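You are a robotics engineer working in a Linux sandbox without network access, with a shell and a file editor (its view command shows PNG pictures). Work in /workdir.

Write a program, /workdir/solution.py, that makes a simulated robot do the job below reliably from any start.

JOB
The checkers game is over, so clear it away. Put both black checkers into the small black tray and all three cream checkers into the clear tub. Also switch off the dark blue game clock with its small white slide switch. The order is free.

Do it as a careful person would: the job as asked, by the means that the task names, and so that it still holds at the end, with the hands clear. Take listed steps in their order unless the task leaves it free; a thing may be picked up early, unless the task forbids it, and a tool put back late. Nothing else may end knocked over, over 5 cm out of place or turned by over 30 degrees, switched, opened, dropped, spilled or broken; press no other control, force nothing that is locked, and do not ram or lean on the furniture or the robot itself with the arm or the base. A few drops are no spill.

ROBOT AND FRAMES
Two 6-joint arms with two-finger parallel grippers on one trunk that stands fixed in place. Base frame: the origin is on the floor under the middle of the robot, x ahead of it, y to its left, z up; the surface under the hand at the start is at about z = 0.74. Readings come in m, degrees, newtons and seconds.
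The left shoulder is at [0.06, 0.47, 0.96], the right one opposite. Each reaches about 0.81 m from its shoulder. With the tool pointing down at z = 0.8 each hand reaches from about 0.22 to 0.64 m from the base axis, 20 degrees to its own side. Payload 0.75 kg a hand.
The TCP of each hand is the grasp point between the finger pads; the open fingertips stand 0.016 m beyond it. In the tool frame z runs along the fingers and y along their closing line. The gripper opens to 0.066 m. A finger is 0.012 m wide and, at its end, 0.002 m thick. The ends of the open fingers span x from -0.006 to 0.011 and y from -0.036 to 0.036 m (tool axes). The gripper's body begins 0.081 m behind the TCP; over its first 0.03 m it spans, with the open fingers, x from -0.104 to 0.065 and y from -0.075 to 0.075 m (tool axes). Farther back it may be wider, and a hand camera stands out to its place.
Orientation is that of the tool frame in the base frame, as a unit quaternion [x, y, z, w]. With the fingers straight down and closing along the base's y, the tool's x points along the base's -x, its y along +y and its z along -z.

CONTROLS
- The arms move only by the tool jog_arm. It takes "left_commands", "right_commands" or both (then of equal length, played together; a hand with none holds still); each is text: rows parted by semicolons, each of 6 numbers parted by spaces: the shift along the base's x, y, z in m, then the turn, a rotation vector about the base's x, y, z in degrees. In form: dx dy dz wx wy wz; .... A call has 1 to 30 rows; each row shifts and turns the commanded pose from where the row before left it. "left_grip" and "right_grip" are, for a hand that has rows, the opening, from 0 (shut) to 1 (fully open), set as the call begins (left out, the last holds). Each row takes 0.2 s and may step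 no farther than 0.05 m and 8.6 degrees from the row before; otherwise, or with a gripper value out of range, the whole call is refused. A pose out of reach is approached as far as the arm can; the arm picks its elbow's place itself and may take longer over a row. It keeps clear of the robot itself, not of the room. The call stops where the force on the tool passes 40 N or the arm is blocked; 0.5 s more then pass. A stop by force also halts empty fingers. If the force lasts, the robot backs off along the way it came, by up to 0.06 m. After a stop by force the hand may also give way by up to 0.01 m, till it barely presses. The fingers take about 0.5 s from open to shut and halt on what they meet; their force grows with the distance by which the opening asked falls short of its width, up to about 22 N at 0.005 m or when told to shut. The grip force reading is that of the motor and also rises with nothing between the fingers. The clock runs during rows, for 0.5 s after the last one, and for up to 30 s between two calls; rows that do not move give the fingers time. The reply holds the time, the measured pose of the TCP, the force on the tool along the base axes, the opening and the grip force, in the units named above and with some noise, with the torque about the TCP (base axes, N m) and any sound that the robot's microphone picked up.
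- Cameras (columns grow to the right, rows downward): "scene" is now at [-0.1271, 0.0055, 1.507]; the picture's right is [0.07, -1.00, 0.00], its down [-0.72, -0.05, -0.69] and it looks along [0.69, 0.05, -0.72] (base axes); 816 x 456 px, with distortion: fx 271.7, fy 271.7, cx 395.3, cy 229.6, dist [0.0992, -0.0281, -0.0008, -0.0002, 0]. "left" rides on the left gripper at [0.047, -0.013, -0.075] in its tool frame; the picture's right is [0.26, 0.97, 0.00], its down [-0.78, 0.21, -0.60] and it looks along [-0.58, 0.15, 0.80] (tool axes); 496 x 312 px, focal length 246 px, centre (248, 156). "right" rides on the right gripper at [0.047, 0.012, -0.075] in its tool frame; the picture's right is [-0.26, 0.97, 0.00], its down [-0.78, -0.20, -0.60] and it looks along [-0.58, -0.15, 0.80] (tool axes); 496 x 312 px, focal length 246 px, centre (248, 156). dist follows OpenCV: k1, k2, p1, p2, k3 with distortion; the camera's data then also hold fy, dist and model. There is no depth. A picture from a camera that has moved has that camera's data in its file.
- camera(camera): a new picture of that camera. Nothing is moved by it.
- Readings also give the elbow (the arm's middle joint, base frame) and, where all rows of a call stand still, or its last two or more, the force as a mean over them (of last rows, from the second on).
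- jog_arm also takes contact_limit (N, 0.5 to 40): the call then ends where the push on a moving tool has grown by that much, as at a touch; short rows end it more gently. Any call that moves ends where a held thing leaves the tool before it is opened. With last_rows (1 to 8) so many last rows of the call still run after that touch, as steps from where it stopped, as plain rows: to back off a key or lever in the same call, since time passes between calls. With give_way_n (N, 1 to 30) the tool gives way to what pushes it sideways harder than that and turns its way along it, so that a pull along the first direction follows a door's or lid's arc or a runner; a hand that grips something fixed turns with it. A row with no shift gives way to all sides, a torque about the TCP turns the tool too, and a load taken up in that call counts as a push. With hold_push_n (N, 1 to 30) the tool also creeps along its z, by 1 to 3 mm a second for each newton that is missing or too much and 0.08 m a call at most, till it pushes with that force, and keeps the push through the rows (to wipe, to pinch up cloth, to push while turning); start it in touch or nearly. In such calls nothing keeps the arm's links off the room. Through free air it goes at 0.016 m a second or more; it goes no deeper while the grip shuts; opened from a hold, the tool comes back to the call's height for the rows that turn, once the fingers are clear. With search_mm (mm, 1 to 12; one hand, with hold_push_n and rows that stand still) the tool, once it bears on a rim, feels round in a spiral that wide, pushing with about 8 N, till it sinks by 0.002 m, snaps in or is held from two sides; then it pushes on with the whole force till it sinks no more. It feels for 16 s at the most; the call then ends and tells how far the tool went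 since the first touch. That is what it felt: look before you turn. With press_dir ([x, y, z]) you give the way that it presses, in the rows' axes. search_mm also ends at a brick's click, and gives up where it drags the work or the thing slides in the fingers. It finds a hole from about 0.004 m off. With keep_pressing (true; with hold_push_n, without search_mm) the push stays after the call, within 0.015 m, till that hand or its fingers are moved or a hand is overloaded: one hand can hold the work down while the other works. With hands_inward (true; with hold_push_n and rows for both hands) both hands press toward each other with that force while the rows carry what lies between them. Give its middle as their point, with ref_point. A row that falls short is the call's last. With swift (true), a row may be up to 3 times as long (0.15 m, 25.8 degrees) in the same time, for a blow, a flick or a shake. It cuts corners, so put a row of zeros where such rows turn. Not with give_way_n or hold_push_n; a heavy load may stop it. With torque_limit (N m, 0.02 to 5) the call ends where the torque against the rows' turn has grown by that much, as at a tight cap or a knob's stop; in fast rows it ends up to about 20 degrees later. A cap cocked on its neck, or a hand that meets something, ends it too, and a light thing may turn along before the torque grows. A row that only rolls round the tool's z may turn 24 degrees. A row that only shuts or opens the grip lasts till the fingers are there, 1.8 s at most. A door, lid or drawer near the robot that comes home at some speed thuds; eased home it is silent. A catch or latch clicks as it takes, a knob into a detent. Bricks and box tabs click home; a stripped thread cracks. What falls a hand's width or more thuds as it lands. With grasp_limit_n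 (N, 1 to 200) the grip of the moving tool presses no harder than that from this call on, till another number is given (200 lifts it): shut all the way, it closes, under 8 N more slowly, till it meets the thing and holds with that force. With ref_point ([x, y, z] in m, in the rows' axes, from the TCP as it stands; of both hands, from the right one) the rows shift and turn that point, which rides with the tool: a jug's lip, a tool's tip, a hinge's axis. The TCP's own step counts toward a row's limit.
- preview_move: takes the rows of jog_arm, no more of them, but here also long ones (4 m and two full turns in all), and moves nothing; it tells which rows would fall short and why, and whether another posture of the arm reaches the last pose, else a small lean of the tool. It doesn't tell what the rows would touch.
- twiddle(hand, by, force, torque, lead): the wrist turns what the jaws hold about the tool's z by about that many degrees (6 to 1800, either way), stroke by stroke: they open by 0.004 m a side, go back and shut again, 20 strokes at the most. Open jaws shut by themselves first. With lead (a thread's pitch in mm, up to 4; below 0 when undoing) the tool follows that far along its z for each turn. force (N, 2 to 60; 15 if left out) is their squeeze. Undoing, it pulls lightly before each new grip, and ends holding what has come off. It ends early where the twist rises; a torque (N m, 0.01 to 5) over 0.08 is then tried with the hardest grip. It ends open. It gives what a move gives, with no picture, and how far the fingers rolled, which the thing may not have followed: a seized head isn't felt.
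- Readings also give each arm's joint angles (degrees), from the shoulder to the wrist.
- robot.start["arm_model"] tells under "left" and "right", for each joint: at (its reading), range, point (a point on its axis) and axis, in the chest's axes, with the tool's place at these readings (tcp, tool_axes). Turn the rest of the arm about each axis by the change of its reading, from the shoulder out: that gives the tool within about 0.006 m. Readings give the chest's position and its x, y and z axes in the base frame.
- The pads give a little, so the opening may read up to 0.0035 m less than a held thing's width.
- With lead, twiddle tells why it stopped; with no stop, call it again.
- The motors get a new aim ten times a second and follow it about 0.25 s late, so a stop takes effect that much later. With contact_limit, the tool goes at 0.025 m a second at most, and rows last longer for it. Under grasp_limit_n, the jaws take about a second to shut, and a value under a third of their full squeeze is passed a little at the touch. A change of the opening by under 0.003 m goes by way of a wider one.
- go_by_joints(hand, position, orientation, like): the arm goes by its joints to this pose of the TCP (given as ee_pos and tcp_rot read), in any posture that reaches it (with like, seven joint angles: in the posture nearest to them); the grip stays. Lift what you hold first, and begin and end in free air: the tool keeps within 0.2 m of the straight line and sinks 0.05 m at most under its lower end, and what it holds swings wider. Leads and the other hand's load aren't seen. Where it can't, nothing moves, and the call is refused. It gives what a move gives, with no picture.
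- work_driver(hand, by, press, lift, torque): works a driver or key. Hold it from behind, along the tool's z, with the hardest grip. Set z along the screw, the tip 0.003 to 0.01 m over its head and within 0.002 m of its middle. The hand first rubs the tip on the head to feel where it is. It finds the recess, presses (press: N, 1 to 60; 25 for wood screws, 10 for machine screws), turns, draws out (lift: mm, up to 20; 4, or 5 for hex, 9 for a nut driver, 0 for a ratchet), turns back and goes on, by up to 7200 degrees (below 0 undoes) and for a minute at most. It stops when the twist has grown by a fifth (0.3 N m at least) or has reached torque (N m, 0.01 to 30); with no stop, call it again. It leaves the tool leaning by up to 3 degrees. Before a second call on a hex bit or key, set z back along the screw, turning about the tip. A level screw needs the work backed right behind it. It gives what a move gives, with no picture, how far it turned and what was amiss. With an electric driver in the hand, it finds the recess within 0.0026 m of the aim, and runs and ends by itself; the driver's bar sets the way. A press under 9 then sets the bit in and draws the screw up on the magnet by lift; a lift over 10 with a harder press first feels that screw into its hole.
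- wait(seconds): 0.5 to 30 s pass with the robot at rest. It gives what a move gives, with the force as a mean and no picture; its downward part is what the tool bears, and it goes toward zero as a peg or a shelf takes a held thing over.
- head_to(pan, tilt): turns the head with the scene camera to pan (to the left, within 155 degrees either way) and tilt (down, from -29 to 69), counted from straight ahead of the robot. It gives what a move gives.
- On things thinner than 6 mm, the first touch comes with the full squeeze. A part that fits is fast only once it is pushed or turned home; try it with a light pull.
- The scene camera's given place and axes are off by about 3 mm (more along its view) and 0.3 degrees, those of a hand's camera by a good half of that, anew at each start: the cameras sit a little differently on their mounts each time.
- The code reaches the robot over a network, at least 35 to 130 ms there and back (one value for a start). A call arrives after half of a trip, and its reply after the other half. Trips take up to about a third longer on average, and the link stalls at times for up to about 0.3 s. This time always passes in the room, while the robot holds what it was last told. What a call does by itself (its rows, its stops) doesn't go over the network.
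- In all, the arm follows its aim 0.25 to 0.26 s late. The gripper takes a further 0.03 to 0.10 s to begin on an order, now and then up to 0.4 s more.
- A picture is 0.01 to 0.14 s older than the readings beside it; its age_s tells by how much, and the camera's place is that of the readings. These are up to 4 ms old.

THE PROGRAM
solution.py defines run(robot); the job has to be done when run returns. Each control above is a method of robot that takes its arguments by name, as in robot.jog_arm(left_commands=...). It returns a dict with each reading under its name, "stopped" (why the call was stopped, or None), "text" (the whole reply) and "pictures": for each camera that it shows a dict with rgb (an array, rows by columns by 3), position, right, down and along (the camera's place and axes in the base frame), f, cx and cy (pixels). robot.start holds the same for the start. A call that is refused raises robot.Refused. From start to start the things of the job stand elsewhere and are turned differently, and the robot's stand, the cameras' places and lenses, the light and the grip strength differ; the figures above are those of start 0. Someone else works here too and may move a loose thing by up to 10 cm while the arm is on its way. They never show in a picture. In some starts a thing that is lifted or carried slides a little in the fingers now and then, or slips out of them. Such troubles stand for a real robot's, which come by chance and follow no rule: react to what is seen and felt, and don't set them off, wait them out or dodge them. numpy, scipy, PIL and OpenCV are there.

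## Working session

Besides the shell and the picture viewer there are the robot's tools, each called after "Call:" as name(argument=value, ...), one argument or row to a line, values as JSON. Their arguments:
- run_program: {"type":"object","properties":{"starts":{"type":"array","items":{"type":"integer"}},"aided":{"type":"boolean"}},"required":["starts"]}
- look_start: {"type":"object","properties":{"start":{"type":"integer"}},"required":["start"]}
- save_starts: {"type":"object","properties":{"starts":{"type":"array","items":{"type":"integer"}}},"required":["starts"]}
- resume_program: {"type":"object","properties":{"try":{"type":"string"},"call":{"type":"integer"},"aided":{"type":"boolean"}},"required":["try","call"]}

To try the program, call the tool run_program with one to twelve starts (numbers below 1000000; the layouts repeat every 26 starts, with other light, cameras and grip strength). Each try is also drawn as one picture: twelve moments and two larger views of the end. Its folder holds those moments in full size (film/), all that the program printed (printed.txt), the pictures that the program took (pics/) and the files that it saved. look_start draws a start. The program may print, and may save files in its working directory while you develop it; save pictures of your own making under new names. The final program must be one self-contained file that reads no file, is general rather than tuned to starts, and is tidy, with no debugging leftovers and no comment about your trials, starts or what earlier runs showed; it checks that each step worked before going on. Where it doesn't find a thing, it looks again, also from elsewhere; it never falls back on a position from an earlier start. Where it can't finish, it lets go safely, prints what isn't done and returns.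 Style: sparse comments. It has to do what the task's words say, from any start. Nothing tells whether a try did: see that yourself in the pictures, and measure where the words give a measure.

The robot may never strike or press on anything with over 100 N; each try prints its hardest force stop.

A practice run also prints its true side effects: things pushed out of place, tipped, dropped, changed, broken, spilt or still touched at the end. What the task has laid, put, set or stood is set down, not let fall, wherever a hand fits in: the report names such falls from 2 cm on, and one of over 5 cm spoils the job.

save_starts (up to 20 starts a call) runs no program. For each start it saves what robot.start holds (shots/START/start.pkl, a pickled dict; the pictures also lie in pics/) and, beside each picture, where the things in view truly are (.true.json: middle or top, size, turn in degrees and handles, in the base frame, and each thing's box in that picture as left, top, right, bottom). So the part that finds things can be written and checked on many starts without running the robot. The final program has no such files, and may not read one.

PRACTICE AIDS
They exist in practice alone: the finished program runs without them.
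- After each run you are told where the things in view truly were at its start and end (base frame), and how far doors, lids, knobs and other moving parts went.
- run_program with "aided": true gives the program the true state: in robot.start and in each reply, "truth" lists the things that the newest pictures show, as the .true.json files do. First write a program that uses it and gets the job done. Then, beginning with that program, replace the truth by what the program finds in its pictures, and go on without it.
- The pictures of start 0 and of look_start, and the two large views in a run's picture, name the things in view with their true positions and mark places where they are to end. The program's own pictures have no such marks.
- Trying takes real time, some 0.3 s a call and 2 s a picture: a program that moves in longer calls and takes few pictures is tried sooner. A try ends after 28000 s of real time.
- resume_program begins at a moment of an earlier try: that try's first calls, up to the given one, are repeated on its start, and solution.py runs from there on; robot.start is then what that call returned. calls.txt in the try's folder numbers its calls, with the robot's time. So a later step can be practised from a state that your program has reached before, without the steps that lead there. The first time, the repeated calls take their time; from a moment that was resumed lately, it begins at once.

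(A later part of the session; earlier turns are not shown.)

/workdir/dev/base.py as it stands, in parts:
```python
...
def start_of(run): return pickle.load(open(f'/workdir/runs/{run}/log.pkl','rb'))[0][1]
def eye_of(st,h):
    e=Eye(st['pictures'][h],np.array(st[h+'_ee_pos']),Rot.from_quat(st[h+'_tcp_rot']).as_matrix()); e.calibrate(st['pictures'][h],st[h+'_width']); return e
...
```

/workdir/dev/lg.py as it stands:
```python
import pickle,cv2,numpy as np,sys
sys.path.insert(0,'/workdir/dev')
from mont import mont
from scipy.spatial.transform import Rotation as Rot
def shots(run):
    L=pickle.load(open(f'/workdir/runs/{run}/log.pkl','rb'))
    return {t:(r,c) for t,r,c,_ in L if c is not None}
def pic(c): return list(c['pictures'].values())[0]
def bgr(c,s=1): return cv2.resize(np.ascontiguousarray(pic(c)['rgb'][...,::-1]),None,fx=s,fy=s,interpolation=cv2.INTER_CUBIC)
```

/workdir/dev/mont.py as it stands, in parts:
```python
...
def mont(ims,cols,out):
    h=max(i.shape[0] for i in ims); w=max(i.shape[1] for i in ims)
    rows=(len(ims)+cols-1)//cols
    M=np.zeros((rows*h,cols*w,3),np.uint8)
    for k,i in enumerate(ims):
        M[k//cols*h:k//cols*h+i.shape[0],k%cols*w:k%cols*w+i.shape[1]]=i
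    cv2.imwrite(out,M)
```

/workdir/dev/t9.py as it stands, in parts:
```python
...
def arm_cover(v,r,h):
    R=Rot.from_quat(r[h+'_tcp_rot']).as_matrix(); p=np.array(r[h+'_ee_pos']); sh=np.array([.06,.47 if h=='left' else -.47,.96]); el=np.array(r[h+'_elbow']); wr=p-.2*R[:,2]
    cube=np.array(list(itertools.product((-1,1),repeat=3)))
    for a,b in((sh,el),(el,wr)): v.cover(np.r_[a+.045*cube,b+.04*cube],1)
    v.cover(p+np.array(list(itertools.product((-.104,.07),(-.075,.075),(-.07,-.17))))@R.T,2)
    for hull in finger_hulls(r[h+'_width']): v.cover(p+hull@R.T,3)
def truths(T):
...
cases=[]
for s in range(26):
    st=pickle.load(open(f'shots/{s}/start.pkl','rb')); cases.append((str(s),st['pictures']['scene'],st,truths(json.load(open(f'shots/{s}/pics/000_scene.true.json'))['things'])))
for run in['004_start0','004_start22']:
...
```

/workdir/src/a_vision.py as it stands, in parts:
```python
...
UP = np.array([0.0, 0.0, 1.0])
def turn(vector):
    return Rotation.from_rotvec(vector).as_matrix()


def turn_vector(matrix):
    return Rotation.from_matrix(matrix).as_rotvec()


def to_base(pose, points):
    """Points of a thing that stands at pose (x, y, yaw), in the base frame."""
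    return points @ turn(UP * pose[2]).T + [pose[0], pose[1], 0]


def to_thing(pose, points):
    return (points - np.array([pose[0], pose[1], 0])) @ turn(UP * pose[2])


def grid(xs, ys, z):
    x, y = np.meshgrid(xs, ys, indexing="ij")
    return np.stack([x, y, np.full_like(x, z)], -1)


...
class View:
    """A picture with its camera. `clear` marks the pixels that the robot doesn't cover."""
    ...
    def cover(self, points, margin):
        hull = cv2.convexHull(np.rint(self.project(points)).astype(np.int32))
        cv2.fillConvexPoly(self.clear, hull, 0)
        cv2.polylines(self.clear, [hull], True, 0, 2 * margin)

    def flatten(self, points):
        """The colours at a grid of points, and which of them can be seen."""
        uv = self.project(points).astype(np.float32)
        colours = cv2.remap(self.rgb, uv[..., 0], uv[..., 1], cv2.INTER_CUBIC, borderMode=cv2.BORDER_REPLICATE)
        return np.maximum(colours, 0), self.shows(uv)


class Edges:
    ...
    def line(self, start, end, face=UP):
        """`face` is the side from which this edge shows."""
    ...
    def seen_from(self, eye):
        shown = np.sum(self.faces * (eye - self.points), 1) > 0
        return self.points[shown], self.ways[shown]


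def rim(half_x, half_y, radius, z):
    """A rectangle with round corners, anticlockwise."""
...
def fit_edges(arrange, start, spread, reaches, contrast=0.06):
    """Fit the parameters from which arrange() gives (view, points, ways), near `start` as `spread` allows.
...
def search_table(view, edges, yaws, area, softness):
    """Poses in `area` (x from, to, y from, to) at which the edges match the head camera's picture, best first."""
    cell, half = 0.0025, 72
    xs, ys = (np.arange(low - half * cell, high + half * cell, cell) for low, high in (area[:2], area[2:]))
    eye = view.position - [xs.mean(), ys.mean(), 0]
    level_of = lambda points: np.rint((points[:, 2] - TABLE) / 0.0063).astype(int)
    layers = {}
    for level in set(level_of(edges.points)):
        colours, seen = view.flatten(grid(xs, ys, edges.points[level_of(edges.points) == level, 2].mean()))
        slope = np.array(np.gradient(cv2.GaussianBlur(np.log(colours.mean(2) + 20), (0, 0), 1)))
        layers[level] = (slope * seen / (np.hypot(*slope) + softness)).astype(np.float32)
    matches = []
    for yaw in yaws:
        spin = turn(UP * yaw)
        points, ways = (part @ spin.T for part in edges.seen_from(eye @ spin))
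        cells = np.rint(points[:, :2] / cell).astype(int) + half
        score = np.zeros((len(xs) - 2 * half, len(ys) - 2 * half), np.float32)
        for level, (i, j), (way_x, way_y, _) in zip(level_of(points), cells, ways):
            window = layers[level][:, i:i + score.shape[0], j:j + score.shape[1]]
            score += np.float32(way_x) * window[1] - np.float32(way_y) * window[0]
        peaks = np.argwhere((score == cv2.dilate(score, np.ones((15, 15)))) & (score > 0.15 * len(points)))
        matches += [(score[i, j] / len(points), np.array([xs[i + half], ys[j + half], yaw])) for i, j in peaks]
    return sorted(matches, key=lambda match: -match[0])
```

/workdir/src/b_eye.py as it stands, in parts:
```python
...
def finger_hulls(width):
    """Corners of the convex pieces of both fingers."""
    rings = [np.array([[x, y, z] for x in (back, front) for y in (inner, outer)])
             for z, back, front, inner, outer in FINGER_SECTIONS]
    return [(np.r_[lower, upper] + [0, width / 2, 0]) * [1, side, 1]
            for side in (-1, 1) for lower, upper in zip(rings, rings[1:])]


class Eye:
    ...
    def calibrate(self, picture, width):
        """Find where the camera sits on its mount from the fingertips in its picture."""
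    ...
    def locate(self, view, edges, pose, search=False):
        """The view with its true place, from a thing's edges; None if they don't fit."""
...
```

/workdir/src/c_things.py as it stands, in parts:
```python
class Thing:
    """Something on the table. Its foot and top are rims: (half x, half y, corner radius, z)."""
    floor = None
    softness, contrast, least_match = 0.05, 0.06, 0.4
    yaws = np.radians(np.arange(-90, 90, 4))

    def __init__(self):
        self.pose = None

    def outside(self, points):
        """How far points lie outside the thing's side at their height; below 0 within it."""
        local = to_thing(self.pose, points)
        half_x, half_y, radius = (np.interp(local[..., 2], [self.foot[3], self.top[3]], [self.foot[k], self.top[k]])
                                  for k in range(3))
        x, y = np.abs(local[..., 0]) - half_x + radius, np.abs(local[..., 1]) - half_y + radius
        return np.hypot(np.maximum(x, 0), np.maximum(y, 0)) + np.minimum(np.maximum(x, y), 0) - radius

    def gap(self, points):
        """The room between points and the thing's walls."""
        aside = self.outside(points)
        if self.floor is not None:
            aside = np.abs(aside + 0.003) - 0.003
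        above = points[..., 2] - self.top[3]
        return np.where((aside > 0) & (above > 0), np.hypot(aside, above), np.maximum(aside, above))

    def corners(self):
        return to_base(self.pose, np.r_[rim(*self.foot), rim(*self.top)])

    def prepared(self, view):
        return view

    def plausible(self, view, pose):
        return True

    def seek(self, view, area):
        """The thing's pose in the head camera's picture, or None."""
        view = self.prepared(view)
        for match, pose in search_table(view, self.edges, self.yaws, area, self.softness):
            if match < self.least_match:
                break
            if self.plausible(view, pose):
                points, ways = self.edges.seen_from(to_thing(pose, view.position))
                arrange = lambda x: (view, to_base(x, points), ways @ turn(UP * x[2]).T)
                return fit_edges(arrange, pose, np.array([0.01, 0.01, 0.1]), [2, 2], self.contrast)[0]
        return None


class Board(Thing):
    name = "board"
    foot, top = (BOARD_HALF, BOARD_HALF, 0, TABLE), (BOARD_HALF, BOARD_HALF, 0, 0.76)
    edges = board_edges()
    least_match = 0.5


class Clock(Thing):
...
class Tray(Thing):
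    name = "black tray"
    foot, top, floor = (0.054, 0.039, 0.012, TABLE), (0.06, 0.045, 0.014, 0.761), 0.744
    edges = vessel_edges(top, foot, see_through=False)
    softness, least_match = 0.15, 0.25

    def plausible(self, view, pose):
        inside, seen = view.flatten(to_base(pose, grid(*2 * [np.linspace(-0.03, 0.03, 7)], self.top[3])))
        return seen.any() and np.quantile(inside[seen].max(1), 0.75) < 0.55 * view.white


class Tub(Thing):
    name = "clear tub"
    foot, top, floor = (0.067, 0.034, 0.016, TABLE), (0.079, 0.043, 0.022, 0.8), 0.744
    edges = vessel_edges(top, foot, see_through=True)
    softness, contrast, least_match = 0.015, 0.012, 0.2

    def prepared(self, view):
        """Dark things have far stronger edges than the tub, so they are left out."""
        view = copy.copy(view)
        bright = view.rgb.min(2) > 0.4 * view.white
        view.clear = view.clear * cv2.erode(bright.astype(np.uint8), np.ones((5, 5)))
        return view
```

```bash
cd /workdir; python - <<'E'
p='/workdir/src/c_things.py'; s=open(p).read()
s=s.replace("(0.054, 0.039, 0.012, TABLE), (0.06, 0.045, 0.014, 0.761)","(0.052, 0.037, 0.012, TABLE), (0.059, 0.044, 0.014, 0.761)")
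s=s.replace("(0.067, 0.034, 0.016, TABLE), (0.079, 0.043, 0.022, 0.8)","(0.069, 0.034, 0.016, TABLE), (0.081, 0.0405, 0.021, 0.8)").replace("0.015, 0.012, 0.2","0.015, 0.02, 0.2")
open(p,'w').write(s)
E
cat > dev/t12.py <<'E'
from t9 import *
for name,p,r,T in cases:
    v=View(p)
    for h in('left','right'): arm_cover(v,r,h)
    out='%-10s'%name; t0=time.time()
    for th in(Board(),Clock(),Tray(),Tub()):
        w=th.prepared(v); tr=None; fa=(0,0,0)
        if th.name not in T: continue
        seen=[]
        for a,b in search_table(w,th.edges,th.yaws,(.25,.75,-.5,.7),th.softness)[:150]:
            if not th.plausible(w,b) or any(np.linalg.norm((b-c)*[1,1,.1])<.015 for c in seen): continue
            seen.append(b)
            P,W=th.edges.seen_from(to_thing(b,v.position))
            x,n,sh=fit_edges(lambda x:(w,to_base(x,P),W@turn(UP*x[2]).T),b,np.array([.01,.01,.1]),[2,2],th.contrast)
            if np.linalg.norm(x[:2]-T[th.name][:2])<.016 and abs((x[2]-T[th.name][2]+1.57)%3.14-1.57)<.15:
                if tr is None: tr=(a,sh,n/len(P)); th.pose=x
            elif sh*a>fa[0]*fa[1]: fa=(a,sh,n/len(P))
            if len(seen)>7: break
        out+=' | %.2f %.2f %.2f / %.2f %.2f %.2f'%(*(tr or (0,0,0)),*fa)
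        if th.pose is not None: v.cover(th.corners(),1)
    print(out.replace('0.','.'),'%.0fs'%(time.time()-t0))
E
python dev/t12.py
```

```text
0          | .72 .95 .95 / .62 .76 .76 | .52 .89 .89 / .32 .50 .50 | .59 1.00 1.00 / .46 .60 .60 | .61 .85 .85 / .29 .84 .30 6s
1          | .73 .95 .94 / .63 .78 .77 | .51 .89 .86 / .33 .48 .47 | .44 .97 .78 / .45 .44 .44 | .48 .81 .76 / .29 .76 .26 6s
2          | .75 .97 .97 / .66 .77 .77 | .62 .92 .92 / .36 .49 .49 | .58 1.00 1.00 / .36 .47 .47 | .54 .90 .78 / .37 .44 .39 6s
3          | .73 .97 .97 / .62 .78 .78 | .54 .90 .90 / .34 .53 .53 | .59 .99 .99 / .40 .60 .60 | .58 .87 .77 / .28 .88 .35 6s
4          | .74 .98 .97 / .67 .78 .77 | .55 .94 .94 / .36 .51 .51 | .59 .96 .96 / .30 .60 .44 | .47 .74 .74 / .29 .45 .31 6s
5          | .78 .94 .94 / .66 .77 .77 | .56 .90 .90 / .35 .51 .51 | .56 1.02 .86 / .41 .52 .46 | .42 .73 .62 / .26 .87 .29 6s
6          | .74 .96 .95 / .64 .77 .75 | .55 .91 .91 / .36 .53 .53 | .60 1.00 1.00 / .43 .46 .46 | .40 .69 .50 / .33 .39 .28 6s
7          | .74 .98 .97 / .65 .78 .77 | .53 .89 .89 / .35 .47 .47 | .62 1.00 1.00 / .45 .53 .53 | .57 .70 .65 / .43 .33 .28 7s
8          | .73 .98 .94 / .64 .78 .77 | .52 .92 .92 / .33 .51 .51 | .65 1.00 1.00 / .42 .50 .50 | .48 .86 .68 / .29 .87 .32 7s
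9          | .73 .95 .95 / .63 .76 .76 | .52 .90 .90 / .33 .50 .50 | .55 1.00 1.00 / .46 .62 .62 | .57 .84 .84 / .27 .79 .30 7s
10         | .76 .96 .96 / .64 .78 .78 | .52 .90 .88 / .33 .49 .49 | .62 1.00 1.00 / .43 .65 .65 | .46 .88 .64 / .31 .51 .35 7s
11         | .75 .96 .96 / .68 .79 .79 | .54 .93 .93 / .34 .55 .55 | .59 .93 .93 / .36 .46 .43 | .53 .87 .87 / .33 .44 .44 7s
12         | .72 .98 .96 / .64 .78 .78 | .54 .89 .89 / .36 .51 .51 | .55 .97 .97 / .36 .47 .47 | .35 .70 .54 / .30 .75 .31 7s
13         | .74 .97 .97 / .64 .76 .76 | .51 .90 .90 / .33 .50 .50 | .62 .92 .92 / .40 .51 .51 | .48 .90 .82 / .28 .78 .28 7s
14         | .71 .97 .92 / .61 .82 .74 | .54 .91 .91 / .35 .52 .52 | .62 .99 .99 / .43 .46 .46 | .41 .92 .88 / .26 .84 .33 8s
15         | .76 .97 .97 / .65 .77 .77 | .54 .92 .92 / .34 .54 .54 | .65 1.00 1.00 / .42 .49 .49 | .43 .73 .73 / .26 .85 .29 8s
16         | .74 .98 .98 / .66 .78 .78 | .57 .91 .91 / .34 .49 .49 | .59 .99 .99 / .38 .58 .58 | .55 .76 .76 / .30 .71 .26 7s
17         | .74 .96 .96 / .65 .76 .76 | .54 .92 .92 / .35 .50 .50 | .62 .97 .97 / .37 .47 .47 | .53 .88 .88 / .27 .73 .30 7s
18         | .74 .97 .97 / .63 .77 .77 | .52 .90 .90 / .33 .50 .50 | .61 .92 .92 / .43 .56 .56 | .47 .87 .87 / .29 .86 .32 7s
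19         | .75 .95 .94 / .64 .75 .75 | .57 .89 .89 / .33 .53 .53 | .56 1.00 1.00 / .45 .72 .72 | .45 .72 .63 / .27 .92 .31 7s
20         | .72 .98 .95 / .64 .77 .77 | .51 .90 .90 / .33 .49 .49 | .60 .93 .93 / .43 .50 .50 | .39 .58 .46 / .29 .84 .36 7s
21         | .74 .96 .96 / .63 .77 .77 | .52 .90 .90 / .32 .48 .48 | .59 1.00 1.00 / .34 .45 .45 | .63 .87 .87 / .30 .51 .36 8s
22         | .77 .97 .95 / .63 .77 .77 | .53 .92 .92 / .34 .50 .50 | .57 .93 .93 / .45 .64 .64 | .49 .90 .72 / .29 .81 .29 7s
23         | .74 .96 .96 / .66 .77 .77 | .55 .91 .91 / .35 .51 .51 | .63 1.00 1.00 / .46 .69 .69 | .54 .88 .74 / .29 .71 .28 6s
24         | .75 .96 .96 / .65 .77 .77 | .56 .90 .90 / .36 .52 .52 | .66 1.00 1.00 / .38 .41 .41 | .45 .75 .70 / .28 .48 .32 6s
25         | .79 .95 .95 / .68 .78 .78 | .54 .90 .90 / .34 .49 .49 | .59 .75 .75 / .42 .46 .46 | .59 .85 .85 / .41 .48 .48 6s
scene_clear | .72 .95 .95 / .62 .76 .76 | .52 .90 .90 / .32 .49 .49 | .59 1.00 1.00 / .45 .60 .60 | .61 .89 .89 / .29 .89 .32 6s
tub_scene  | .52 .95 .67 / .40 .84 .51 | .52 .88 .88 / .32 .50 .50 | .00 .00 .00 / .23 1.00 .36 | .38 .78 .49 / .30 .66 .40 7s
tray_scene | .72 .96 .96 / .62 .76 .76 | .52 .89 .89 / .33 .49 .49 | .57 1.03 .93 / .45 .69 .62 | .61 .90 .90 / .28 .82 .30 8s
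scene_clear | .78 .97 .97 / .65 .77 .77 | .53 .94 .94 / .35 .51 .51 | .58 .93 .93 / .45 .65 .65 | .64 .84 .84 / .30 .72 .25 6s
tub_scene  | .40 .96 .50 / .33 .81 .39 | .53 .94 .94 / .35 .51 .51 | .00 .00 .00 / .44 .64 .64 | .36 .93 .51 / .26 .72 .24 7s
tray_scene | .78 .97 .97 / .65 .76 .76 | .53 .94 .94 / .35 .51 .51 | .54 .91 .82 / .44 .64 .64 | .64 .85 .85 / .29 .72 .25 6s
```

```bash
cd /workdir; python - <<'E'
p='/workdir/src/c_things.py'; s=open(p).read()
a=s.index("    def seek(self"); b=s.index("class Board")
s=s[:a]+'''    def seek(self, view, area):
        """The thing's pose in the head camera's picture, or None."""
        view = self.prepared(view)
        matches = search_table(view, self.edges, self.yaws, area, self.softness)
        best, most = None, 0.42
        for pose in itertools.islice((pose for pose in matches if self.plausible(view, pose)), 12):
            points, ways = self.edges.seen_from(to_thing(pose, view.position))
            arrange = lambda x: (view, to_base(x, points), ways @ turn(UP * x[2]).T)
            pose, fits, share = fit_edges(arrange, pose, np.array([0.01, 0.01, 0.1]), [2, 2, 2], self.contrast)
            if share >= self.least_share and fits / len(points) > most:
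                best, most = pose, fits / len(points)
        return best


'''+s[b:]
s=s.replace("softness, contrast, least_match = 0.05, 0.06, 0.4","softness, contrast, least_share = 0.05, 0.06, 0.7").replace("    least_match = 0.5\n","    least_share = 0.85\n")
s=s.replace("softness, least_match = 0.15, 0.25","softness, contrast, least_share = 0.15, 0.12, 0.6").replace("softness, contrast, least_match = 0.015, 0.02, 0.2","softness, contrast, least_share = 0.015, 0.02, 0.55")
a=s.index("        inside, seen = view.flatten"); b=s.index("class Tub")
s=s[:a]+'''        """Dark within, in all colours, and with bright table around."""
        inside, around = (view.flatten(to_base(pose, points)[None]) for points in
                          (rim(0.035, 0.025, 0.02, self.top[3]), rim(0.08, 0.06, 0.04, self.top[3])))
        inside, around = (colours[seen].max(1) / view.white for colours, seen in (inside, around))
        return len(inside) > 2 and len(around) > 2 and np.quantile(inside, 0.75) < 0.55 and np.median(around) > 0.55


'''+s[b:]
open(p,'w').write(s)
p='/workdir/src/a_vision.py'; s=open(p).read()
s=s.replace("matches += [(score[i, j] / len(points), np.array([xs[i + half], ys[j + half], yaw])) for i, j in peaks]\n    return sorted(matches, key=lambda match: -match[0])",
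"matches += [(score[i, j] / len(points), xs[i + half], ys[j + half], yaw) for i, j in peaks]\n    return [np.array(match[1:]) for match in sorted(matches, reverse=True)[:300]]")
s=s.replace("(score > 0.15 * len(points))","(score > 0.2 * len(points))")
open(p,'w').write(s)
E
cat > dev/t12.py <<'E'
from t9 import *
E=[]
for name,p,r,T in cases:
    v=View(p)
    for h in('left','right'): arm_cover(v,r,h)
    out='%-10s'%name; t0=time.time(); off=0
    for th in(Board(),Clock(),Tray(),Tub()):
        th.pose=th.seek(v,(.25,.75,-.5,.7))
        if th.pose is None: out+=' | none'; continue
        d=th.pose-T.get(th.name,th.pose); d[2]=(d[2]+np.pi/2)%np.pi-np.pi/2
        if th.name=='board': off=d
        out+=' | %5.1f %5.1f %4.1f'%tuple((d-off)*[1000,1000,57.3])
        v.cover(th.corners(),1)
        if th.name!='board':
            w=copy.copy(v); w.clear=v.clear.copy(); w.cover(th.corners(),4)
            if th.seek(w,(.25,.75,-.5,.7)) is not None: out+=' FALSE'
    print(out[:10]+out[28:],'%.0fs'%(time.time()-t0))
E
python dev/t12.py
```

```text
0         0 |  -0.2   0.2 -0.3 |  -1.0   0.8 -0.4 |  -0.0   0.9  2.9 11s
1         0 |   0.4  -0.4 -0.8 |   0.5   1.8 -0.3 |  -0.4   1.3 -0.9 11s
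2         0 |   0.4   0.2  0.2 |   0.2   0.1 -4.6 |   0.0   0.6  1.6 10s
3         0 |  -3.1  -2.3 -0.3 |   1.9   3.0 -1.1 |  -2.7  -1.6  1.7 10s
4         0 |   0.4  -0.3  0.1 |  -0.0   1.0 -0.6 |  -0.5   2.1  5.0 14s
5         0 |  -1.9   1.1  0.1 |   2.5   1.3 -0.1 |  -0.7   1.9  4.4 12s
6         0 |  -0.6  -0.4 -0.2 |   0.7   1.5  1.5 |  -1.8   0.7 -0.8 9s
7         0 |  -1.9  -0.9  0.0 |   1.3   3.2  0.4 |  -1.8   1.8  3.0 9s
8         0 |   1.7  -0.8 -0.1 |  -1.9   0.7 -0.3 |   0.2  -0.0 -0.7 9s
9         0 |  -0.4   0.3  0.0 |   0.0   0.9  1.1 |  -0.9  -0.1 -0.5 10s
10        0 |  -1.6   1.1 -0.1 |   1.2   1.0  0.9 |  -1.6   2.5  2.1 9s
11        0 |  -0.8  -0.3  0.4 |   1.0   2.3 -0.7 |  -0.5   1.2  3.1 9s
12        0 |  -2.9  -2.8  0.0 |   0.0   3.0  1.3 |  -2.3  -0.7  1.7 9s
13        0 |  -0.1   1.7  0.4 |  -0.6  -0.5 -0.5 |  -0.3   0.5 -0.1 9s
14        0 |  -0.7   0.5  0.1 |   0.3   0.6  2.3 |  -0.8  -0.8 -0.5 9s
15        0 |  -1.5   1.7 -0.5 |   1.7  -0.3 -0.2 |  -0.4   2.0  0.3 10s
16        0 |  -0.2  -1.2  0.2 |   0.1   3.2  4.4 |  -0.6   0.8  2.3 14s
17        0 |  -1.5  -1.0 -1.0 |   1.0   1.2 -2.7 |  -1.2  -1.2 -1.0 14s
18        0 |  -0.9  -0.1 -0.2 |   0.2   0.1 -0.4 |  -0.5   2.1  3.0 13s
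19        0 |  -0.4   3.8  0.7 |   1.1  -1.8  0.8 |   1.3   2.7  2.3 14s
20        0 |  -1.1  -2.6  0.1 |  -0.3   3.3  0.7 |  -2.2  -1.4 -0.7 16s
21        0 |   1.2   1.5 -0.1 |  -0.8  -0.1  0.1 |   0.5   1.4 -0.2 15s
22        0 |  -4.8   0.3  0.0 |   3.6   3.6 -0.4 |  -2.7   1.5  2.3 14s
23        0 |   0.3  -0.3 -0.0 |  -0.7   1.3  1.0 |  -0.9   1.9  2.6 15s
24        0 |   1.0   2.0  0.3 |  -1.1  -0.8 -1.0 |   0.7   2.3  4.3 14s
25        0 |  -1.0   1.4  0.1 |   1.1  -0.2  1.0 |  -0.8   1.7  1.3 15s
scene_clea.0 |  -0.3   0.2 -0.4 |  -1.0   0.8 -0.4 FALSE |  -0.1   0.9  3.1 14s
tub_scene 0 |  -0.4   0.2 -0.3 | none |  -0.9  -0.5 -1.6 14s
tray_scene0 |  -0.3   0.2 -0.4 |  -0.9   1.0 -0.3 |  -0.2   0.6  1.2 14s
scene_clea.0 |  -4.7   0.3 -0.0 |   3.7   3.7 -0.5 FALSE |  -2.4   0.9  3.3 14s
tub_scene 0 |  -4.9   0.7  0.2 | none |  -3.3   0.8  0.8 13s
tray_scene0 |  -4.7   0.3 -0.0 |   3.2   5.0  2.7 FALSE |  -2.5   0.1  0.6 15s
```

```bash
cd /workdir; cat > dev/t13.py <<'E'
from t9 import *
for name,p,r,T in cases[26:]:
    if name!='scene_clear': continue
    v=View(p)
    for th in(Board(),Clock(),Tray()):
        th.pose=th.seek(v,(.25,.75,-.5,.7)); t=th.pose; v.cover(th.corners(),1)
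    q=th.seek(v,(.25,.75,-.5,.7)); print(np.round(q,3)*100)
    for pose in(t,q):
        w=View(p); c,s=w.flatten(to_base(pose,rim(0.035, 0.025, 0.02, .761))[None]); print(c[0].max(1)/w.white*100)
E
python dev/t13.py
```

```text
[ 63.9 -19.    9.5]
[27.3 30.3 31.4 32.5 32.7 38.2 36.6 30.3 30.2 27.9 26.1 26.1]
[24.1 29.8 49.6 82.1 35.7 32.6 22.9 34.4 88.2 97.8 29.6 25. ]
[ 73.7 -23.8  -2.6]
[19.7 32.4 40.5 40.2 32.9 30.3 25.9 22.7 21.4 24.6 25.8 20.7]
[ 24.1  26.1  33.6  27.   27.   36.7  26.3  22.8 103.5  95.1  34.6  24.6]
```

```bash
cd /workdir; python - <<'E'
p='/workdir/src/c_things.py'; s=open(p).read()
a=s.index("        best, most = None"); b=s.index("class Board")
s=s[:a]+'''        for pose in itertools.islice((pose for pose in matches if self.plausible(view, pose)), 12):
            points, ways = self.edges.seen_from(to_thing(pose, view.position))
            arrange = lambda x: (view, to_base(x, points), ways @ turn(UP * x[2]).T)
            pose, fits, share = fit_edges(arrange, pose, np.array([0.01, 0.01, 0.1]), [2, 2, 2], self.contrast)
            if share >= self.least_share and fits > 0.42 * len(points):
                return pose
        return None


'''+s[b:]
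a=s.index("        inside, around = (view.flatten"); b=s.index("class Tub")
s=s[:a]+'''        inside = grid(np.linspace(-0.04, 0.04, 13), np.linspace(-0.025, 0.025, 9), self.top[3])
        around = rim(0.08, 0.06, 0.04, self.top[3])[None]
        inside, around = (colours[seen].max(1) / view.white for colours, seen in
                          (view.flatten(to_base(pose, points)) for points in (inside, around)))
        return len(inside) > 9 and len(around) > 2 and np.quantile(inside, 0.92) < 0.55 < np.median(around)


'''+s[b:]
s=s.replace("aside = np.abs(aside + 0.003) - 0.003","aside = np.abs(aside) - 0.005")
s=s.replace('''    def corners(self):
        return to_base(self.pose, np.r_[rim(*self.foot), rim(*self.top)])
''','''    def corners(self, margin=0.0):
        grown = np.array([margin, margin, 0, 0])
        return to_base(self.pose, np.r_[rim(*(self.foot + grown)), rim(*(self.top + grown))])

    def middle(self):
        return np.array([*self.pose[:2], self.top[3]])
''')
s+='''

class Checker(Thing):
    def __init__(self, colour, place):
        """`place` is the middle of its underside."""
        super().__init__()
        self.colour = colour
        self.lay(place)

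    def lay(self, place):
        self.place, self.pose = place, np.array([place[0], place[1], 0])
        self.foot, self.top = ((*3 * [CHECKER_RADIUS], place[2] + z) for z in (0, CHECKER_HEIGHT))
'''
open(p,'w').write(s)
E
cat > src/d_checkers.py <<'E'


CELL = 0.0007


def ring_kernels(inner, outer):
    """Weights over a ring: plain, and times the cosine and the sine of twice the bearing."""
    x, y = np.mgrid[-20:21, -20:21] * CELL
    radius, bearing = np.hypot(x, y), np.arctan2(y, x)
    ring = np.clip(np.minimum(radius - inner, outer - radius) / CELL + 0.5, 0, 1)
    return [np.float32(ring * wave / ring.sum()) for wave in (1, np.cos(2 * bearing), np.sin(2 * bearing))]


def spread(image, kernel):
    return cv2.filter2D(np.float32(image), -1, kernel, borderType=cv2.BORDER_CONSTANT)


def checker_scores(colours, seen, light, colour):
    """How much each cell looks like a checker's middle. `light` is where the bare ground is bright."""
    grey = colours.mean(2)
    bare = seen & light
    if bare.sum() < 50:
        return np.zeros(seen.shape)
    disc = ring_kernels(-1, CHECKER_RADIUS)[0]
    if colour == "cream":
        logs = np.log(cv2.GaussianBlur(colours, (0, 0), 1.5) + 30)
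        yellow = logs[..., 1] - logs[..., 2]
        evidence = np.clip((yellow - np.median(yellow[bare]) - 0.05) / 0.04, -1, 1)
        evidence = np.minimum(evidence, np.clip((grey / np.median(grey[bare]) - 0.6) / 0.2, -1, 1))
    else:
        dark = np.clip((0.68 - grey / np.median(grey[bare])) / 0.2, -1, 1)
        evidence = np.where(light, dark, 0.3 * np.minimum(dark, 0))
    return spread(evidence * seen, disc)


def find_checkers(view, table, colour, centre, reach):
    """The checkers of a colour that the view shows within `reach` of `centre`, the plainest first."""
    steps = np.arange(-reach - 0.015, reach + 0.015, CELL)
    found = []
    for level in (BOARD_TOP, TABLE):
        points = grid(centre[0] + steps, centre[1] + steps, level + CHECKER_HEIGHT / 2)
        ground = points + (points - view.position) * CHECKER_HEIGHT / 2 / (view.position[2] - points[..., 2:])
        free = copy.copy(view)
        free.clear = view.clear.copy()
        if level == BOARD_TOP:
            squares = to_thing(table.board.pose, ground)[..., :2] / SQUARE
            light = (np.floor(squares).sum(2) % 2 == 1) & (np.abs(squares).max(2) < 4)
            on_level = table.board.outside(points) < -0.003
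        else:
            for thing in (table.board, table.clock, table.tray):
                free.cover(thing.corners(0.004), 1)
            light = on_level = np.ones(points.shape[:2], bool)
        colours, seen = free.flatten(points)
        scores = np.float32(checker_scores(colours, seen & on_level, light, colour))
        for i, j in np.argwhere((scores == cv2.dilate(scores, np.ones((27, 27)))) & (scores > 0.25)):
            found.append((scores[i, j], np.array([*points[i, j, :2], level])))
    return [Checker(colour, place) for _, place in sorted(found, key=lambda entry: -entry[0])
            if np.abs(place[:2] - centre[:2]).max() <= reach]
E
cat > src/e_hand.py <<'E'


FULL_WIDTH = 0.066
WRIST = 0.2165
REACH = 0.58
DOWN = np.diag([-1.0, 1.0, -1.0])


class Setback(Exception):
    """A step didn't come out as it should."""


def heading(axes):
    return np.arctan2(-axes[1, 0], -axes[0, 0])


def tool_axes(yaw, tilt=0.0, bearing=0.0):
    """The fingers point down, tilted towards `bearing`; at yaw 0 they close along the base's y."""
    return turn(tilt * np.array([np.sin(bearing), -np.cos(bearing), 0])) @ turn(UP * yaw) @ DOWN


def gripper_points(width):
    """Points all over the gripper's underside, counted from the fingertips."""
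    parts = [grid(np.linspace(-0.104, 0.065, 18), np.linspace(-0.075, 0.075, 16), -0.081).reshape(-1, 3),
             grid(np.linspace(0.04, 0.066, 4), np.linspace(-0.03, 0.03, 7), -0.062).reshape(-1, 3)]
    for hull in finger_hulls(width):
        rings = np.linspace(hull[:4], hull[4:], 2 + int(np.ptp(hull[:, 2]) / 0.005))
        parts += [rings.reshape(-1, 3), ((rings + rings[:, [1, 3, 0, 2]]) / 2).reshape(-1, 3)]
    return np.concatenate(parts) - TIP


class Hand:
    """One arm. Its poses are those of the point between the fingertips, corrected by its eye."""

    def __init__(self, robot, side):
        self.robot, self.side = robot, side
        self.shoulder = np.add(robot.start["chest position"], robot.start["arm_model"][side]["point"][1])
        self.note(robot.start)
        self.eye = Eye(robot.start["pictures"][side], self.read_position, self.read_axes)
        self.eye.calibrate(robot.start["pictures"][side], self.width)
        self.parked = False

    def note(self, reply):
        self.read_position = np.array(reply[self.side + "_ee_pos"])
        self.read_axes = Rotation.from_quat(reply[self.side + "_tcp_rot"]).as_matrix()
        self.elbow = np.array(reply[self.side + "_elbow"])
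        self.width = reply[self.side + "_width"]

    @property
    def axes(self):
        return turn(self.eye.error[3:]) @ self.read_axes

    @property
    def tip(self):
        return self.read_position + self.eye.error[:3] + self.axes @ TIP

    @property
    def holding(self):
        return 0.012 < self.width < 0.0235

    def bearing(self, point):
        return np.arctan2(point[1] - self.shoulder[1], point[0] - self.shoulder[0])

    def distance(self, point):
        return np.linalg.norm(point[:2] - self.shoulder[:2])

    def reaching(self, tip, yaw, bearing):
        """The steepest tool axes, tilted towards `bearing`, with which the arm gets to `tip`; or None."""
        for tilt in np.radians(np.arange(0, 36)):
            axes = tool_axes(yaw, tilt, bearing)
            if np.linalg.norm(tip - WRIST * axes[:, 2] - self.shoulder) <= REACH:
                return axes
        return None

    def jog(self, rows, width=None, **options):
        options[self.side + "_commands"] = "; ".join(" ".join(f"{value:.5f}" for value in row) for row in rows)
        if width is not None:
            options[self.side + "_grip"] = width / FULL_WIDTH
        reply = self.robot.jog_arm(**options)
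        self.note(reply)
        if reply["stopped"]:
            raise Setback(f"the {self.side} arm was stopped: {reply['stopped']}")

    def grip(self, width, rows=4, **options):
        self.jog(np.zeros((rows, 6)), width, **options)

    def move(self, tip, axes, within=0.005, tries=4, step=0.025, **options):
        """Go straight to a pose, and make up for what the soft joints leave undone."""
        self.parked = False
        for _ in range(tries):
            shift = (tip - axes @ TIP) - (self.tip - self.axes @ TIP)
            twist = UP * (heading(axes) - heading(self.axes))
            lean = turn_vector(axes @ (turn(twist) @ self.axes).T)
            angle = np.linalg.norm(twist) + np.linalg.norm(lean)
            count = min(28, 1 + int(max(np.linalg.norm(shift) / step, angle / np.radians(7))))
            unread = turn(-self.eye.error[3:])
            turns = [unread @ turn(part * lean) @ turn(part * twist) for part in np.linspace(0, 1, count + 1)]
            rows = [[*shift / count, *np.degrees(turn_vector(after @ before.T))]
                    for before, after in zip(turns, turns[1:])]
            self.jog(rows + [np.zeros(6)], **options)
            if np.linalg.norm(tip - self.tip) < within:
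                return True
        return False

    def rise(self, height):
        """Draw back along the fingers till their tips are at this height."""
        if self.tip[2] < height - 0.004:
            self.move(self.tip + self.axes[:, 2] * (height - self.tip[2]) / self.axes[2, 2], self.axes, 0.006)

    def look(self, thing, search=False):
        """A picture of the hand's camera, and whether the thing's edges in it gave the hand's true pose."""
        picture = self.robot.camera(camera=self.side)["pictures"][self.side]
        if self.width > 0.06:
            self.eye.calibrate(picture, self.width)
        view = self.eye.view(picture, self.width)
        located = self.eye.locate(view, thing.edges, thing.pose, search)
        return located or view, located is not None

    def cover(self, view):
        """Mask the arm in the head camera's picture."""
        cube = np.array(list(itertools.product((-1, 1), repeat=3)))
        wrist = self.tip - WRIST * self.axes[:, 2]
        for start, end in ((self.shoulder, self.elbow), (self.elbow, wrist)):
            view.cover(np.r_[start + 0.045 * cube, end + 0.04 * cube], 1)
        body = cube * [0.087, 0.075, 0.05] + [-0.017, 0, -0.125]
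        for hull in [body] + finger_hulls(self.width):
            view.cover(self.tip + (hull - TIP) @ self.axes.T, 3)
E
cat > src/f_job.py <<'E'


AREA = (0.22, 0.78, -0.55, 0.7)
COUNTS = {"black": 2, "cream": 3}
PICK_WIDTH, RELEASE_WIDTH, SWITCH_WIDTH = 0.034, 0.028, 0.046


class Table:
    """Where the things stand, as the head camera sees them."""

    def __init__(self, robot, hands):
        self.robot, self.hands = robot, hands
        self.board, self.clock, self.tray, self.tub = self.things = Board(), Clock(), Tray(), Tub()

    def look(self, things, reach=None):
        """Find these things, anywhere or within `reach` of where they stood. Returns those not seen."""
        view = View(self.robot.camera(camera="scene")["pictures"]["scene"])
        for hand in self.hands:
            hand.cover(view)
        for thing in self.things:
            if thing not in things and thing.pose is not None:
                view.cover(thing.corners(), 1)
        missing = []
        for thing in things:
            pose = thing.seek(view, np.repeat(thing.pose[:2], 2) + reach * np.array([-1, 1, -1, 1]) if reach else AREA)
            if pose is None:
                missing.append(thing)
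                continue
            if thing.pose is None or differs(pose, thing.pose):
                thing.pose = pose
            view.cover(thing.corners(), 1)
        return missing

    def clear_height(self, start, end):
        """How high the fingertips must be to pass over all that stands along a way."""
        way = np.linspace(start, end, 40)
        return 0.026 + max([BOARD_TOP] + [thing.top[3] for thing in self.things if thing.outside(way).min() < 0.06])


def differs(pose, other):
    return np.linalg.norm(pose[:2] - other[:2]) > 0.007 or abs(np.sin(pose[2] - other[2])) > 0.12


class Job:
    def __init__(self, robot):
        self.robot = robot
        self.hands = [Hand(robot, "left"), Hand(robot, "right")]
        self.table = Table(robot, self.hands)
        self.vessels = {"black": self.table.tray, "cream": self.table.tub}
        self.stowed = {"black": [], "cream": []}
        self.loose = []
        self.switched_off = False

    def park(self, hand, spot=(0.27, 0.55, 1.02)):
        if not hand.parked:
            hand.rise(0.86)
            hand.move(np.array(spot) * [1, np.sign(hand.shoulder[1]), 1], tool_axes(0), 0.02, step=0.035, width=FULL_WIDTH)
            hand.parked = True

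    def find_things(self):
        for hand in self.hands:
            self.park(hand)
        missing = self.table.things
        for pan, tilt in ((8, 52), (-12, 44), (28, 58)):
            self.robot.head_to(pan=pan, tilt=tilt)
            missing = self.table.look(missing)
            if not missing:
                return
        raise Setback("can't see the " + " or the ".join(thing.name for thing in missing))

    def travel(self, hand, tip, axes, **options):
        height = self.table.clear_height(hand.tip, tip)
        hand.rise(height)
        if tip[2] < height:
            hand.move(tip + axes[:, 2] * (height - tip[2]) / axes[2, 2], axes, 0.008, **options)
        hand.move(tip, axes, 0.004, **options)

    def overlook(self, hand, point, thing, height=0.19, search=True):
        """A view of `point` from above, placed by the edges of `thing` if they show."""
        for other in self.hands:
            if other is not hand:
                self.park(other)
        yaw = hand.bearing(point) / 2
        tip = np.array([point[0] - 0.45 * height * np.cos(yaw), point[1] - 0.45 * height * np.sin(yaw), TABLE + height])
        axes = hand.reaching(tip, yaw, hand.bearing(tip))
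        if axes is None:
            raise Setback("out of reach")
        self.travel(hand, tip, axes, width=FULL_WIDTH)
        return hand.look(thing, search)

    def survey(self, hand):
        """Find the checkers that are still to be put away."""
        board = self.table.board
        self.loose = []
        for aside in (0, -0.06, 0.06):
            view, located = self.overlook(hand, board.middle() + [0, aside, 0], board)
            if not located:
                raise Setback("the board isn't where it was")
            for colour in COUNTS:
                for checker in find_checkers(view, self.table, colour, board.middle(), 0.14):
                    if (self.vessels[colour].outside(checker.place) > 0
                            and all(np.linalg.norm(checker.place - other.place) > 0.015 for other in self.loose)):
                        self.loose.append(checker)
            if len(self.loose) + sum(map(len, self.stowed.values())) >= sum(COUNTS.values()):
                return

    def best_pose(self, hand, tips, width, obstacles, picking):
        """Of these places, the one and the tool axes that leave the gripper most room."""
        points = gripper_points(width)
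        best, best_worth = None, -np.inf
        for tip in tips:
            bearing = hand.bearing(tip)
            for swing in np.radians(np.arange(-100, 101, 10)):
                axes = hand.reaching(tip, bearing + swing, bearing + swing if picking else bearing)
                if axes is None:
                    continue
                placed = tip + points @ axes.T
                room = min(thing.gap(placed).min() for thing in obstacles)
                worth = min(room, 0.012) - 0.015 * np.arccos(-axes[2, 2]) - 0.001 * abs(swing)
                if picking:
                    on_rim = self.table.board.outside(placed[placed[:, 2] < tip[2] + 0.002]).max() + BOARD_HALF - 4 * SQUARE
                    worth -= 0.3 * max(on_rim, 0) * (tip[2] == BOARD_TOP)
                if room > -0.001 and worth > best_worth:
                    best, best_worth = (tip, axes), worth
        if best is None:
            raise Setback("no room for the gripper")
        return best

    def sight(self, hand, checker, reach):
        view, _ = hand.look(self.table.board)
        near = find_checkers(view, self.table, checker.colour, checker.place, reach)
        if not near:
            raise Setback(f"the {checker.colour} checker isn't where it was")
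        checker.lay(near[0].place)

    def pick(self, hand, checker):
        others = [other for other in self.loose + sum(self.stowed.values(), []) if other is not checker]
        things = [thing for thing in self.table.things if thing is not self.table.board or checker.place[2] < BOARD_TOP]
        _, axes = self.best_pose(hand, [checker.place], PICK_WIDTH, things + others, picking=True)
        along = axes[:, 2]
        self.travel(hand, checker.place - 0.05 * along, axes, width=PICK_WIDTH)
        self.sight(hand, checker, 0.018)
        hand.move(checker.place - 0.03 * along, axes, 0.002)
        hand.move(checker.place - 0.013 * along, axes, 0.0015, tries=6)
        self.sight(hand, checker, 0.008)
        lift = 0.0052 * abs(axes[2, 0]) * UP
        hand.move(checker.place + lift - 0.003 * along, axes, 0.001, tries=8, step=0.005)
        self.sight(hand, checker, 0.008)
        hand.move(checker.place + lift + 0.0005 * along, axes, 0.001, tries=4, step=0.005)
        hand.grip(0)
        if not hand.holding:
            raise Setback(f"missed the {checker.colour} checker")

    def stow(self, hand, checker):
        vessel, stowed = self.vessels[checker.colour], self.stowed[checker.colour]
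        obstacles = list(self.table.things) + stowed
        spots = grid(np.arange(-0.045, 0.046, 0.0075), np.array([-0.008, 0, 0.008]), vessel.floor + 0.004).reshape(-1, 3)
        for _ in range(4):
            pose = vessel.pose
            tips = [tip for tip in to_base(pose, spots) if all(other.outside(tip) > 0.014 for other in stowed)]
            tip, axes = self.best_pose(hand, tips, RELEASE_WIDTH, obstacles, picking=False)
            above = tip + axes[:, 2] * (vessel.top[3] + 0.022 - tip[2]) / axes[2, 2]
            self.travel(hand, above, axes, step=0.02)
            if not self.table.look([vessel], 0.13) and vessel.pose is pose:
                break
        else:
            raise Setback(f"can't make sure of the {vessel.name}")
        hand.move(tip - 0.015 * axes[:, 2], axes, 0.003, step=0.012)
        hand.move(tip, axes, 0.002, step=0.006)
        if not hand.holding:
            raise Setback(f"lost the {checker.colour} checker")
        hand.grip(RELEASE_WIDTH)
        stowed.append(Checker(checker.colour, np.array([*hand.tip[:2], vessel.floor])))
        hand.rise(vessel.top[3] + 0.03)

    def clear_away(self, colour):
        vessel = self.vessels[colour]
        checkers = [checker for checker in self.loose if checker.colour == colour]
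        places = [checker.place for checker in checkers] + [vessel.middle()]
        hand = min(self.hands, key=lambda hand: max(map(hand.distance, places)))
        if checkers and hand.parked:
            self.overlook(hand, self.table.board.middle(), self.table.board)
        for checker in checkers:
            self.pick(hand, checker)
            self.loose.remove(checker)
            self.stow(hand, checker)

    def knob_offset(self, view):
        """Where along the clock's y the white knob stands."""
        ys = np.arange(-0.076, -0.04, 0.0005)
        colours, seen = view.flatten(to_base(self.table.clock.pose, grid(KNOB_ON[0] + np.linspace(-0.003, 0.003, 7), ys, 0.767)))
        brightness = np.convolve((colours.min(2) * seen).mean(0), np.ones(19) / 19, "same")
        return ys[np.argmax(brightness)]

    def switch_off(self):
        clock = self.table.clock
        goal = to_base(clock.pose, np.array([KNOB_OFF[0], KNOB_OFF[1] + 0.001, DECK + 0.003]))
        hand = min(self.hands, key=lambda hand: hand.distance(goal))
        view, located = self.overlook(hand, clock.middle(), clock, 0.17)
        if not located:
            raise Setback("the clock isn't where it was")
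        axes = hand.reaching(goal, clock.pose[2], clock.pose[2])
        for height in (0.075, 0.045, 0.02):
            hand.move(goal - height * axes[:, 2], axes, 0.002, tries=6, width=SWITCH_WIDTH)
            view, located = hand.look(clock)
            if not located:
                raise Setback("lost sight of the clock")
            self.knob_offset(view)
        hand.move(goal - 0.008 * axes[:, 2], axes, 0.001, tries=8, step=0.006)
        hand.look(clock)
        hand.move(goal, axes, 0.001, tries=8, step=0.004)
        hand.look(clock)
        hand.grip(0, rows=12, grasp_limit_n=6)
        hand.look(clock)
        hand.grip(0.03, grasp_limit_n=200)
        hand.rise(0.83)
        view, located = self.overlook(hand, clock.middle(), clock, 0.14)
        self.switched_off = located and abs(self.knob_offset(view) - KNOB_OFF[1]) < 0.002


def run(robot):
    job = Job(robot)
    job.find_things()
    job.survey(job.hands[0])
    for colour in COUNTS:
        job.clear_away(colour)
    for colour in COUNTS:
        job.overlook(job.hands[0], job.vessels[colour].middle(), job.table.board, 0.14, search=False)
    job.switch_off()
    for hand in job.hands:
        job.park(hand)
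    job.table.look(job.table.things)
E
cat > dev/wrap.py <<'E'


import pickle as _pickle, traceback as _tb, sys as _sys
np.set_printoptions(linewidth=200, suppress=True, precision=1)
_LOG = []; _G = {}
def _where():
    f = _sys._getframe(2); names = []
    while f and f.f_code.co_name != 'run':
        if not f.f_code.co_name.startswith(('_', '<')): names.append(f.f_code.co_name)
        f = f.f_back
    return '/'.join(names[::-1])
def _state():
    j = _G.get('job')
    if j is None or not hasattr(j, 'table'): return None
    return dict(poses=[t.pose for t in j.table.things], eyes={h.side: copy.deepcopy(h.eye.__dict__) for h in j.hands}, width={h.side: h.width for h in j.hands}, tip={h.side: h.tip for h in j.hands})
class _Robot:
    def __init__(s, r): s._r = r; s.start = r.start; s.Refused = r.Refused; _LOG.append(('start', '', {}, r.start, None))
    def __getattr__(s, n):
        def _call(**k):
            w = _where(); r = getattr(s._r, n)(**k); _LOG.append((n, w, k, r, _state()))
            if r.get('stopped'): print(len(_LOG) - 1, w, 'STOPPED', r['stopped'])
            return r
        return _call
_init = Job.__init__
def _job_init(s, r): _G['job'] = s; _init(s, r)
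Job.__init__ = _job_init
def _after(cls, name, fn):
    old = getattr(cls, name)
    def _new(s, *a, **k):
        r = old(s, *a, **k); fn(s, r, *a, **k); return r
    setattr(cls, name, _new)
_run = run
def run(robot):
    try: (globals().get('experiment') or _run)(_Robot(robot))
    except Exception: print(_tb.format_exc()[-900:])
    _pickle.dump(_LOG, open('log.pkl', 'wb'))
E
cat > dev/verbose.py <<'E'
def _p(*a): print(len(_LOG) - 1, *a)
_after(Job, 'sight', lambda s, r, h, c, reach: _p(' sight', c.colour, (c.place - h.tip) @ h.axes * 1000, h.eye.last[0], round(h.eye.last[1], 2)))
_after(Job, 'pick', lambda s, r, h, c: _p('picked', h.side, c.place * 1000, (c.place - h.tip) @ h.axes * 1000, 'w', h.width))
_after(Job, 'stow', lambda s, r, h, c: _p('stowed', s.stowed[c.colour][-1].place * 1000))
_after(Job, 'best_pose', lambda s, r, h, t, w, o, **k: _p(' pose yaw %.0f tilt %.0f room %.1f' % (np.degrees(heading(r[1])), np.degrees(np.arccos(-r[1][2, 2])), 1000 * min(x.gap(r[0] + gripper_points(w) @ r[1].T).min() for x in o))))
_after(Job, 'knob_offset', lambda s, r, v: _p('knob %.1f' % (r * 1000)))
_after(Hand, 'look', lambda s, r, t, search=False: t.name == 'clock' and _p(' clock', to_thing(t.pose, s.tip) * 1000, s.width, s.eye.last[0], round(s.eye.last[1], 2)))
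E
cat > dev/build.py <<'E'
import sys,glob
s=''.join(open(f).read() for f in sorted(glob.glob('/workdir/src/[a-z]_*.py')))
if sys.argv[1:]:
    s+=open('/workdir/dev/wrap.py').read()+''.join(open(f'/workdir/dev/{n}.py').read() for n in sys.argv[1:] if n!='log')
open('/workdir/solution.py','w').write(s); compile(s,'solution.py','exec')
E
python dev/build.py verbose
cat > dev/t14.py <<'E'
from base import *
from t9 import truths
class Tb: pass
for run in['004_start0','004_start22']:
    st=start_of(run); S=shots(run); e=eye_of(st,'left'); T=truths(things(st)); tb=Tb()
    tb.board,tb.clock,tb.tray,tb.tub=tb.things=Board(),Clock(),Tray(),Tub()
    for t in tb.things: t.pose=T[t.name]
    C=(np.array([(-3.5,3.5),(.5,3.5),(-1.5,-1.5),(.5,-3.5),(-3.5,-3.5)])*SQUARE+tb.board.pose[:2])
    for k,(t,(r,c)) in enumerate([x for x in S.items() if 'board' in x[0] or 'chk' in x[0]][:8]):
        w=e.locate(e.view(pic(c),r['left_width']),tb.board.edges,tb.board.pose,search=k==0); out=t; t0=time.time()
        for col in COUNTS:
            for ch in find_checkers(w,tb,col,tb.board.middle(),.14):
                d=ch.place[:2]-C; m=np.argmin(np.hypot(*d.T)); out+=' %s%d(%.1f,%.1f)'%(col[0],m,*d[m]*1000)
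        print(out,'%.1fs'%(time.time()-t0))
E
python dev/t14.py
```

```text
board_high b1(-1.6,-0.1) b0(-0.5,-0.1) c2(0.7,-0.7) c3(1.2,-1.2) c4(0.2,-1.2) 0.2s
board_mid b0(-0.5,-0.8) c2(0.7,-0.7) c3(1.2,-1.2) c4(0.2,-1.2) 0.2s
chk0_hover b0(-2.6,4.1) b1(-1.6,-0.8) 0.2s
chk0_low b0(-3.3,4.1) b1(-0.9,-0.8) 0.2s
chk1_hover b1(-0.9,2.0) 0.2s
chk1_low b1(-0.9,2.0) 0.2s
chk2_hover c3(1.2,-1.2) c2(0.7,-0.7) c4(0.2,-1.2) 0.2s
chk2_low c2(0.7,-0.7) c3(1.9,-1.9) c4(0.2,-1.9) 0.2s
board_high b1(-1.6,-0.1) b0(-1.2,-0.1) c4(0.9,-1.2) c2(0.7,0.0) c3(1.9,0.2) 0.2s
board_mid b0(-0.5,-0.8) c2(0.7,-0.7) c4(0.9,-1.2) c3(1.9,-0.5) 0.2s
chk0_hover b0(-3.3,4.1) b1(-2.3,-0.1) 0.2s
chk0_low b0(-2.6,2.7) b1(-2.3,-0.8) 0.2s
chk1_hover b1(-0.9,2.0) 0.2s
chk1_low b1(-1.6,2.0) 0.2s
chk2_hover b1(-1.6,-2.2) c2(0.7,-0.7) c3(1.2,-1.2) c4(0.2,-1.9) 0.2s
chk2_low c2(0.7,-0.7) c3(1.9,-1.2) c4(0.2,-1.9) 0.2s
```

```bash
cd /workdir; cat > dev/t15.py <<'E'
from base import *
from t9 import truths
ims=[]
for run in['004_start0','004_start22']:
    st=start_of(run); S=shots(run); e=eye_of(st,'left'); T=truths(things(st)); B=Board(); B.pose=T['board']
    C=(np.array([(-3.5,3.5),(.5,3.5),(-1.5,-1.5),(.5,-3.5),(-3.5,-3.5)])*SQUARE+B.pose[:2])
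    for k,(t,(r,c)) in enumerate([x for x in S.items() if 'board' in x[0] or 'chk' in x[0]]):
        w=e.locate(e.view(pic(c),r['left_width']),B.edges,B.pose,search=k==0)
        m={'board_high':0,'chk0_hover':0,'chk0_low':0,'chk1_low':1,'chk2_low':2}.get(t)
        if m is None: continue
        xs=np.arange(-150,150)*.00015
        col,seen=w.flatten(grid(C[m][0]+xs,C[m][1]+xs,BOARD_TOP+.003))
        i=(255*(col[...,::-1]/255)**.6).clip(0,255).astype('uint8').copy(); i[~seen]//=2
        for a in np.linspace(0,6.28,24,endpoint=False): cv2.circle(i,(int(150+70*np.cos(a)),int(150+70*np.sin(a))),1,(0,0,255),-1)
        d=(w.position-np.r_[C[m],.761]); cv2.line(i,(150,150),(int(150+d[1]/d[2]*40),int(150+d[0]/d[2]*40)),(0,255,0),1)
        ims.append(i)
mont(ims,5,'dev/m.png')
E
python dev/t15.py
```

```text
(no output)
```

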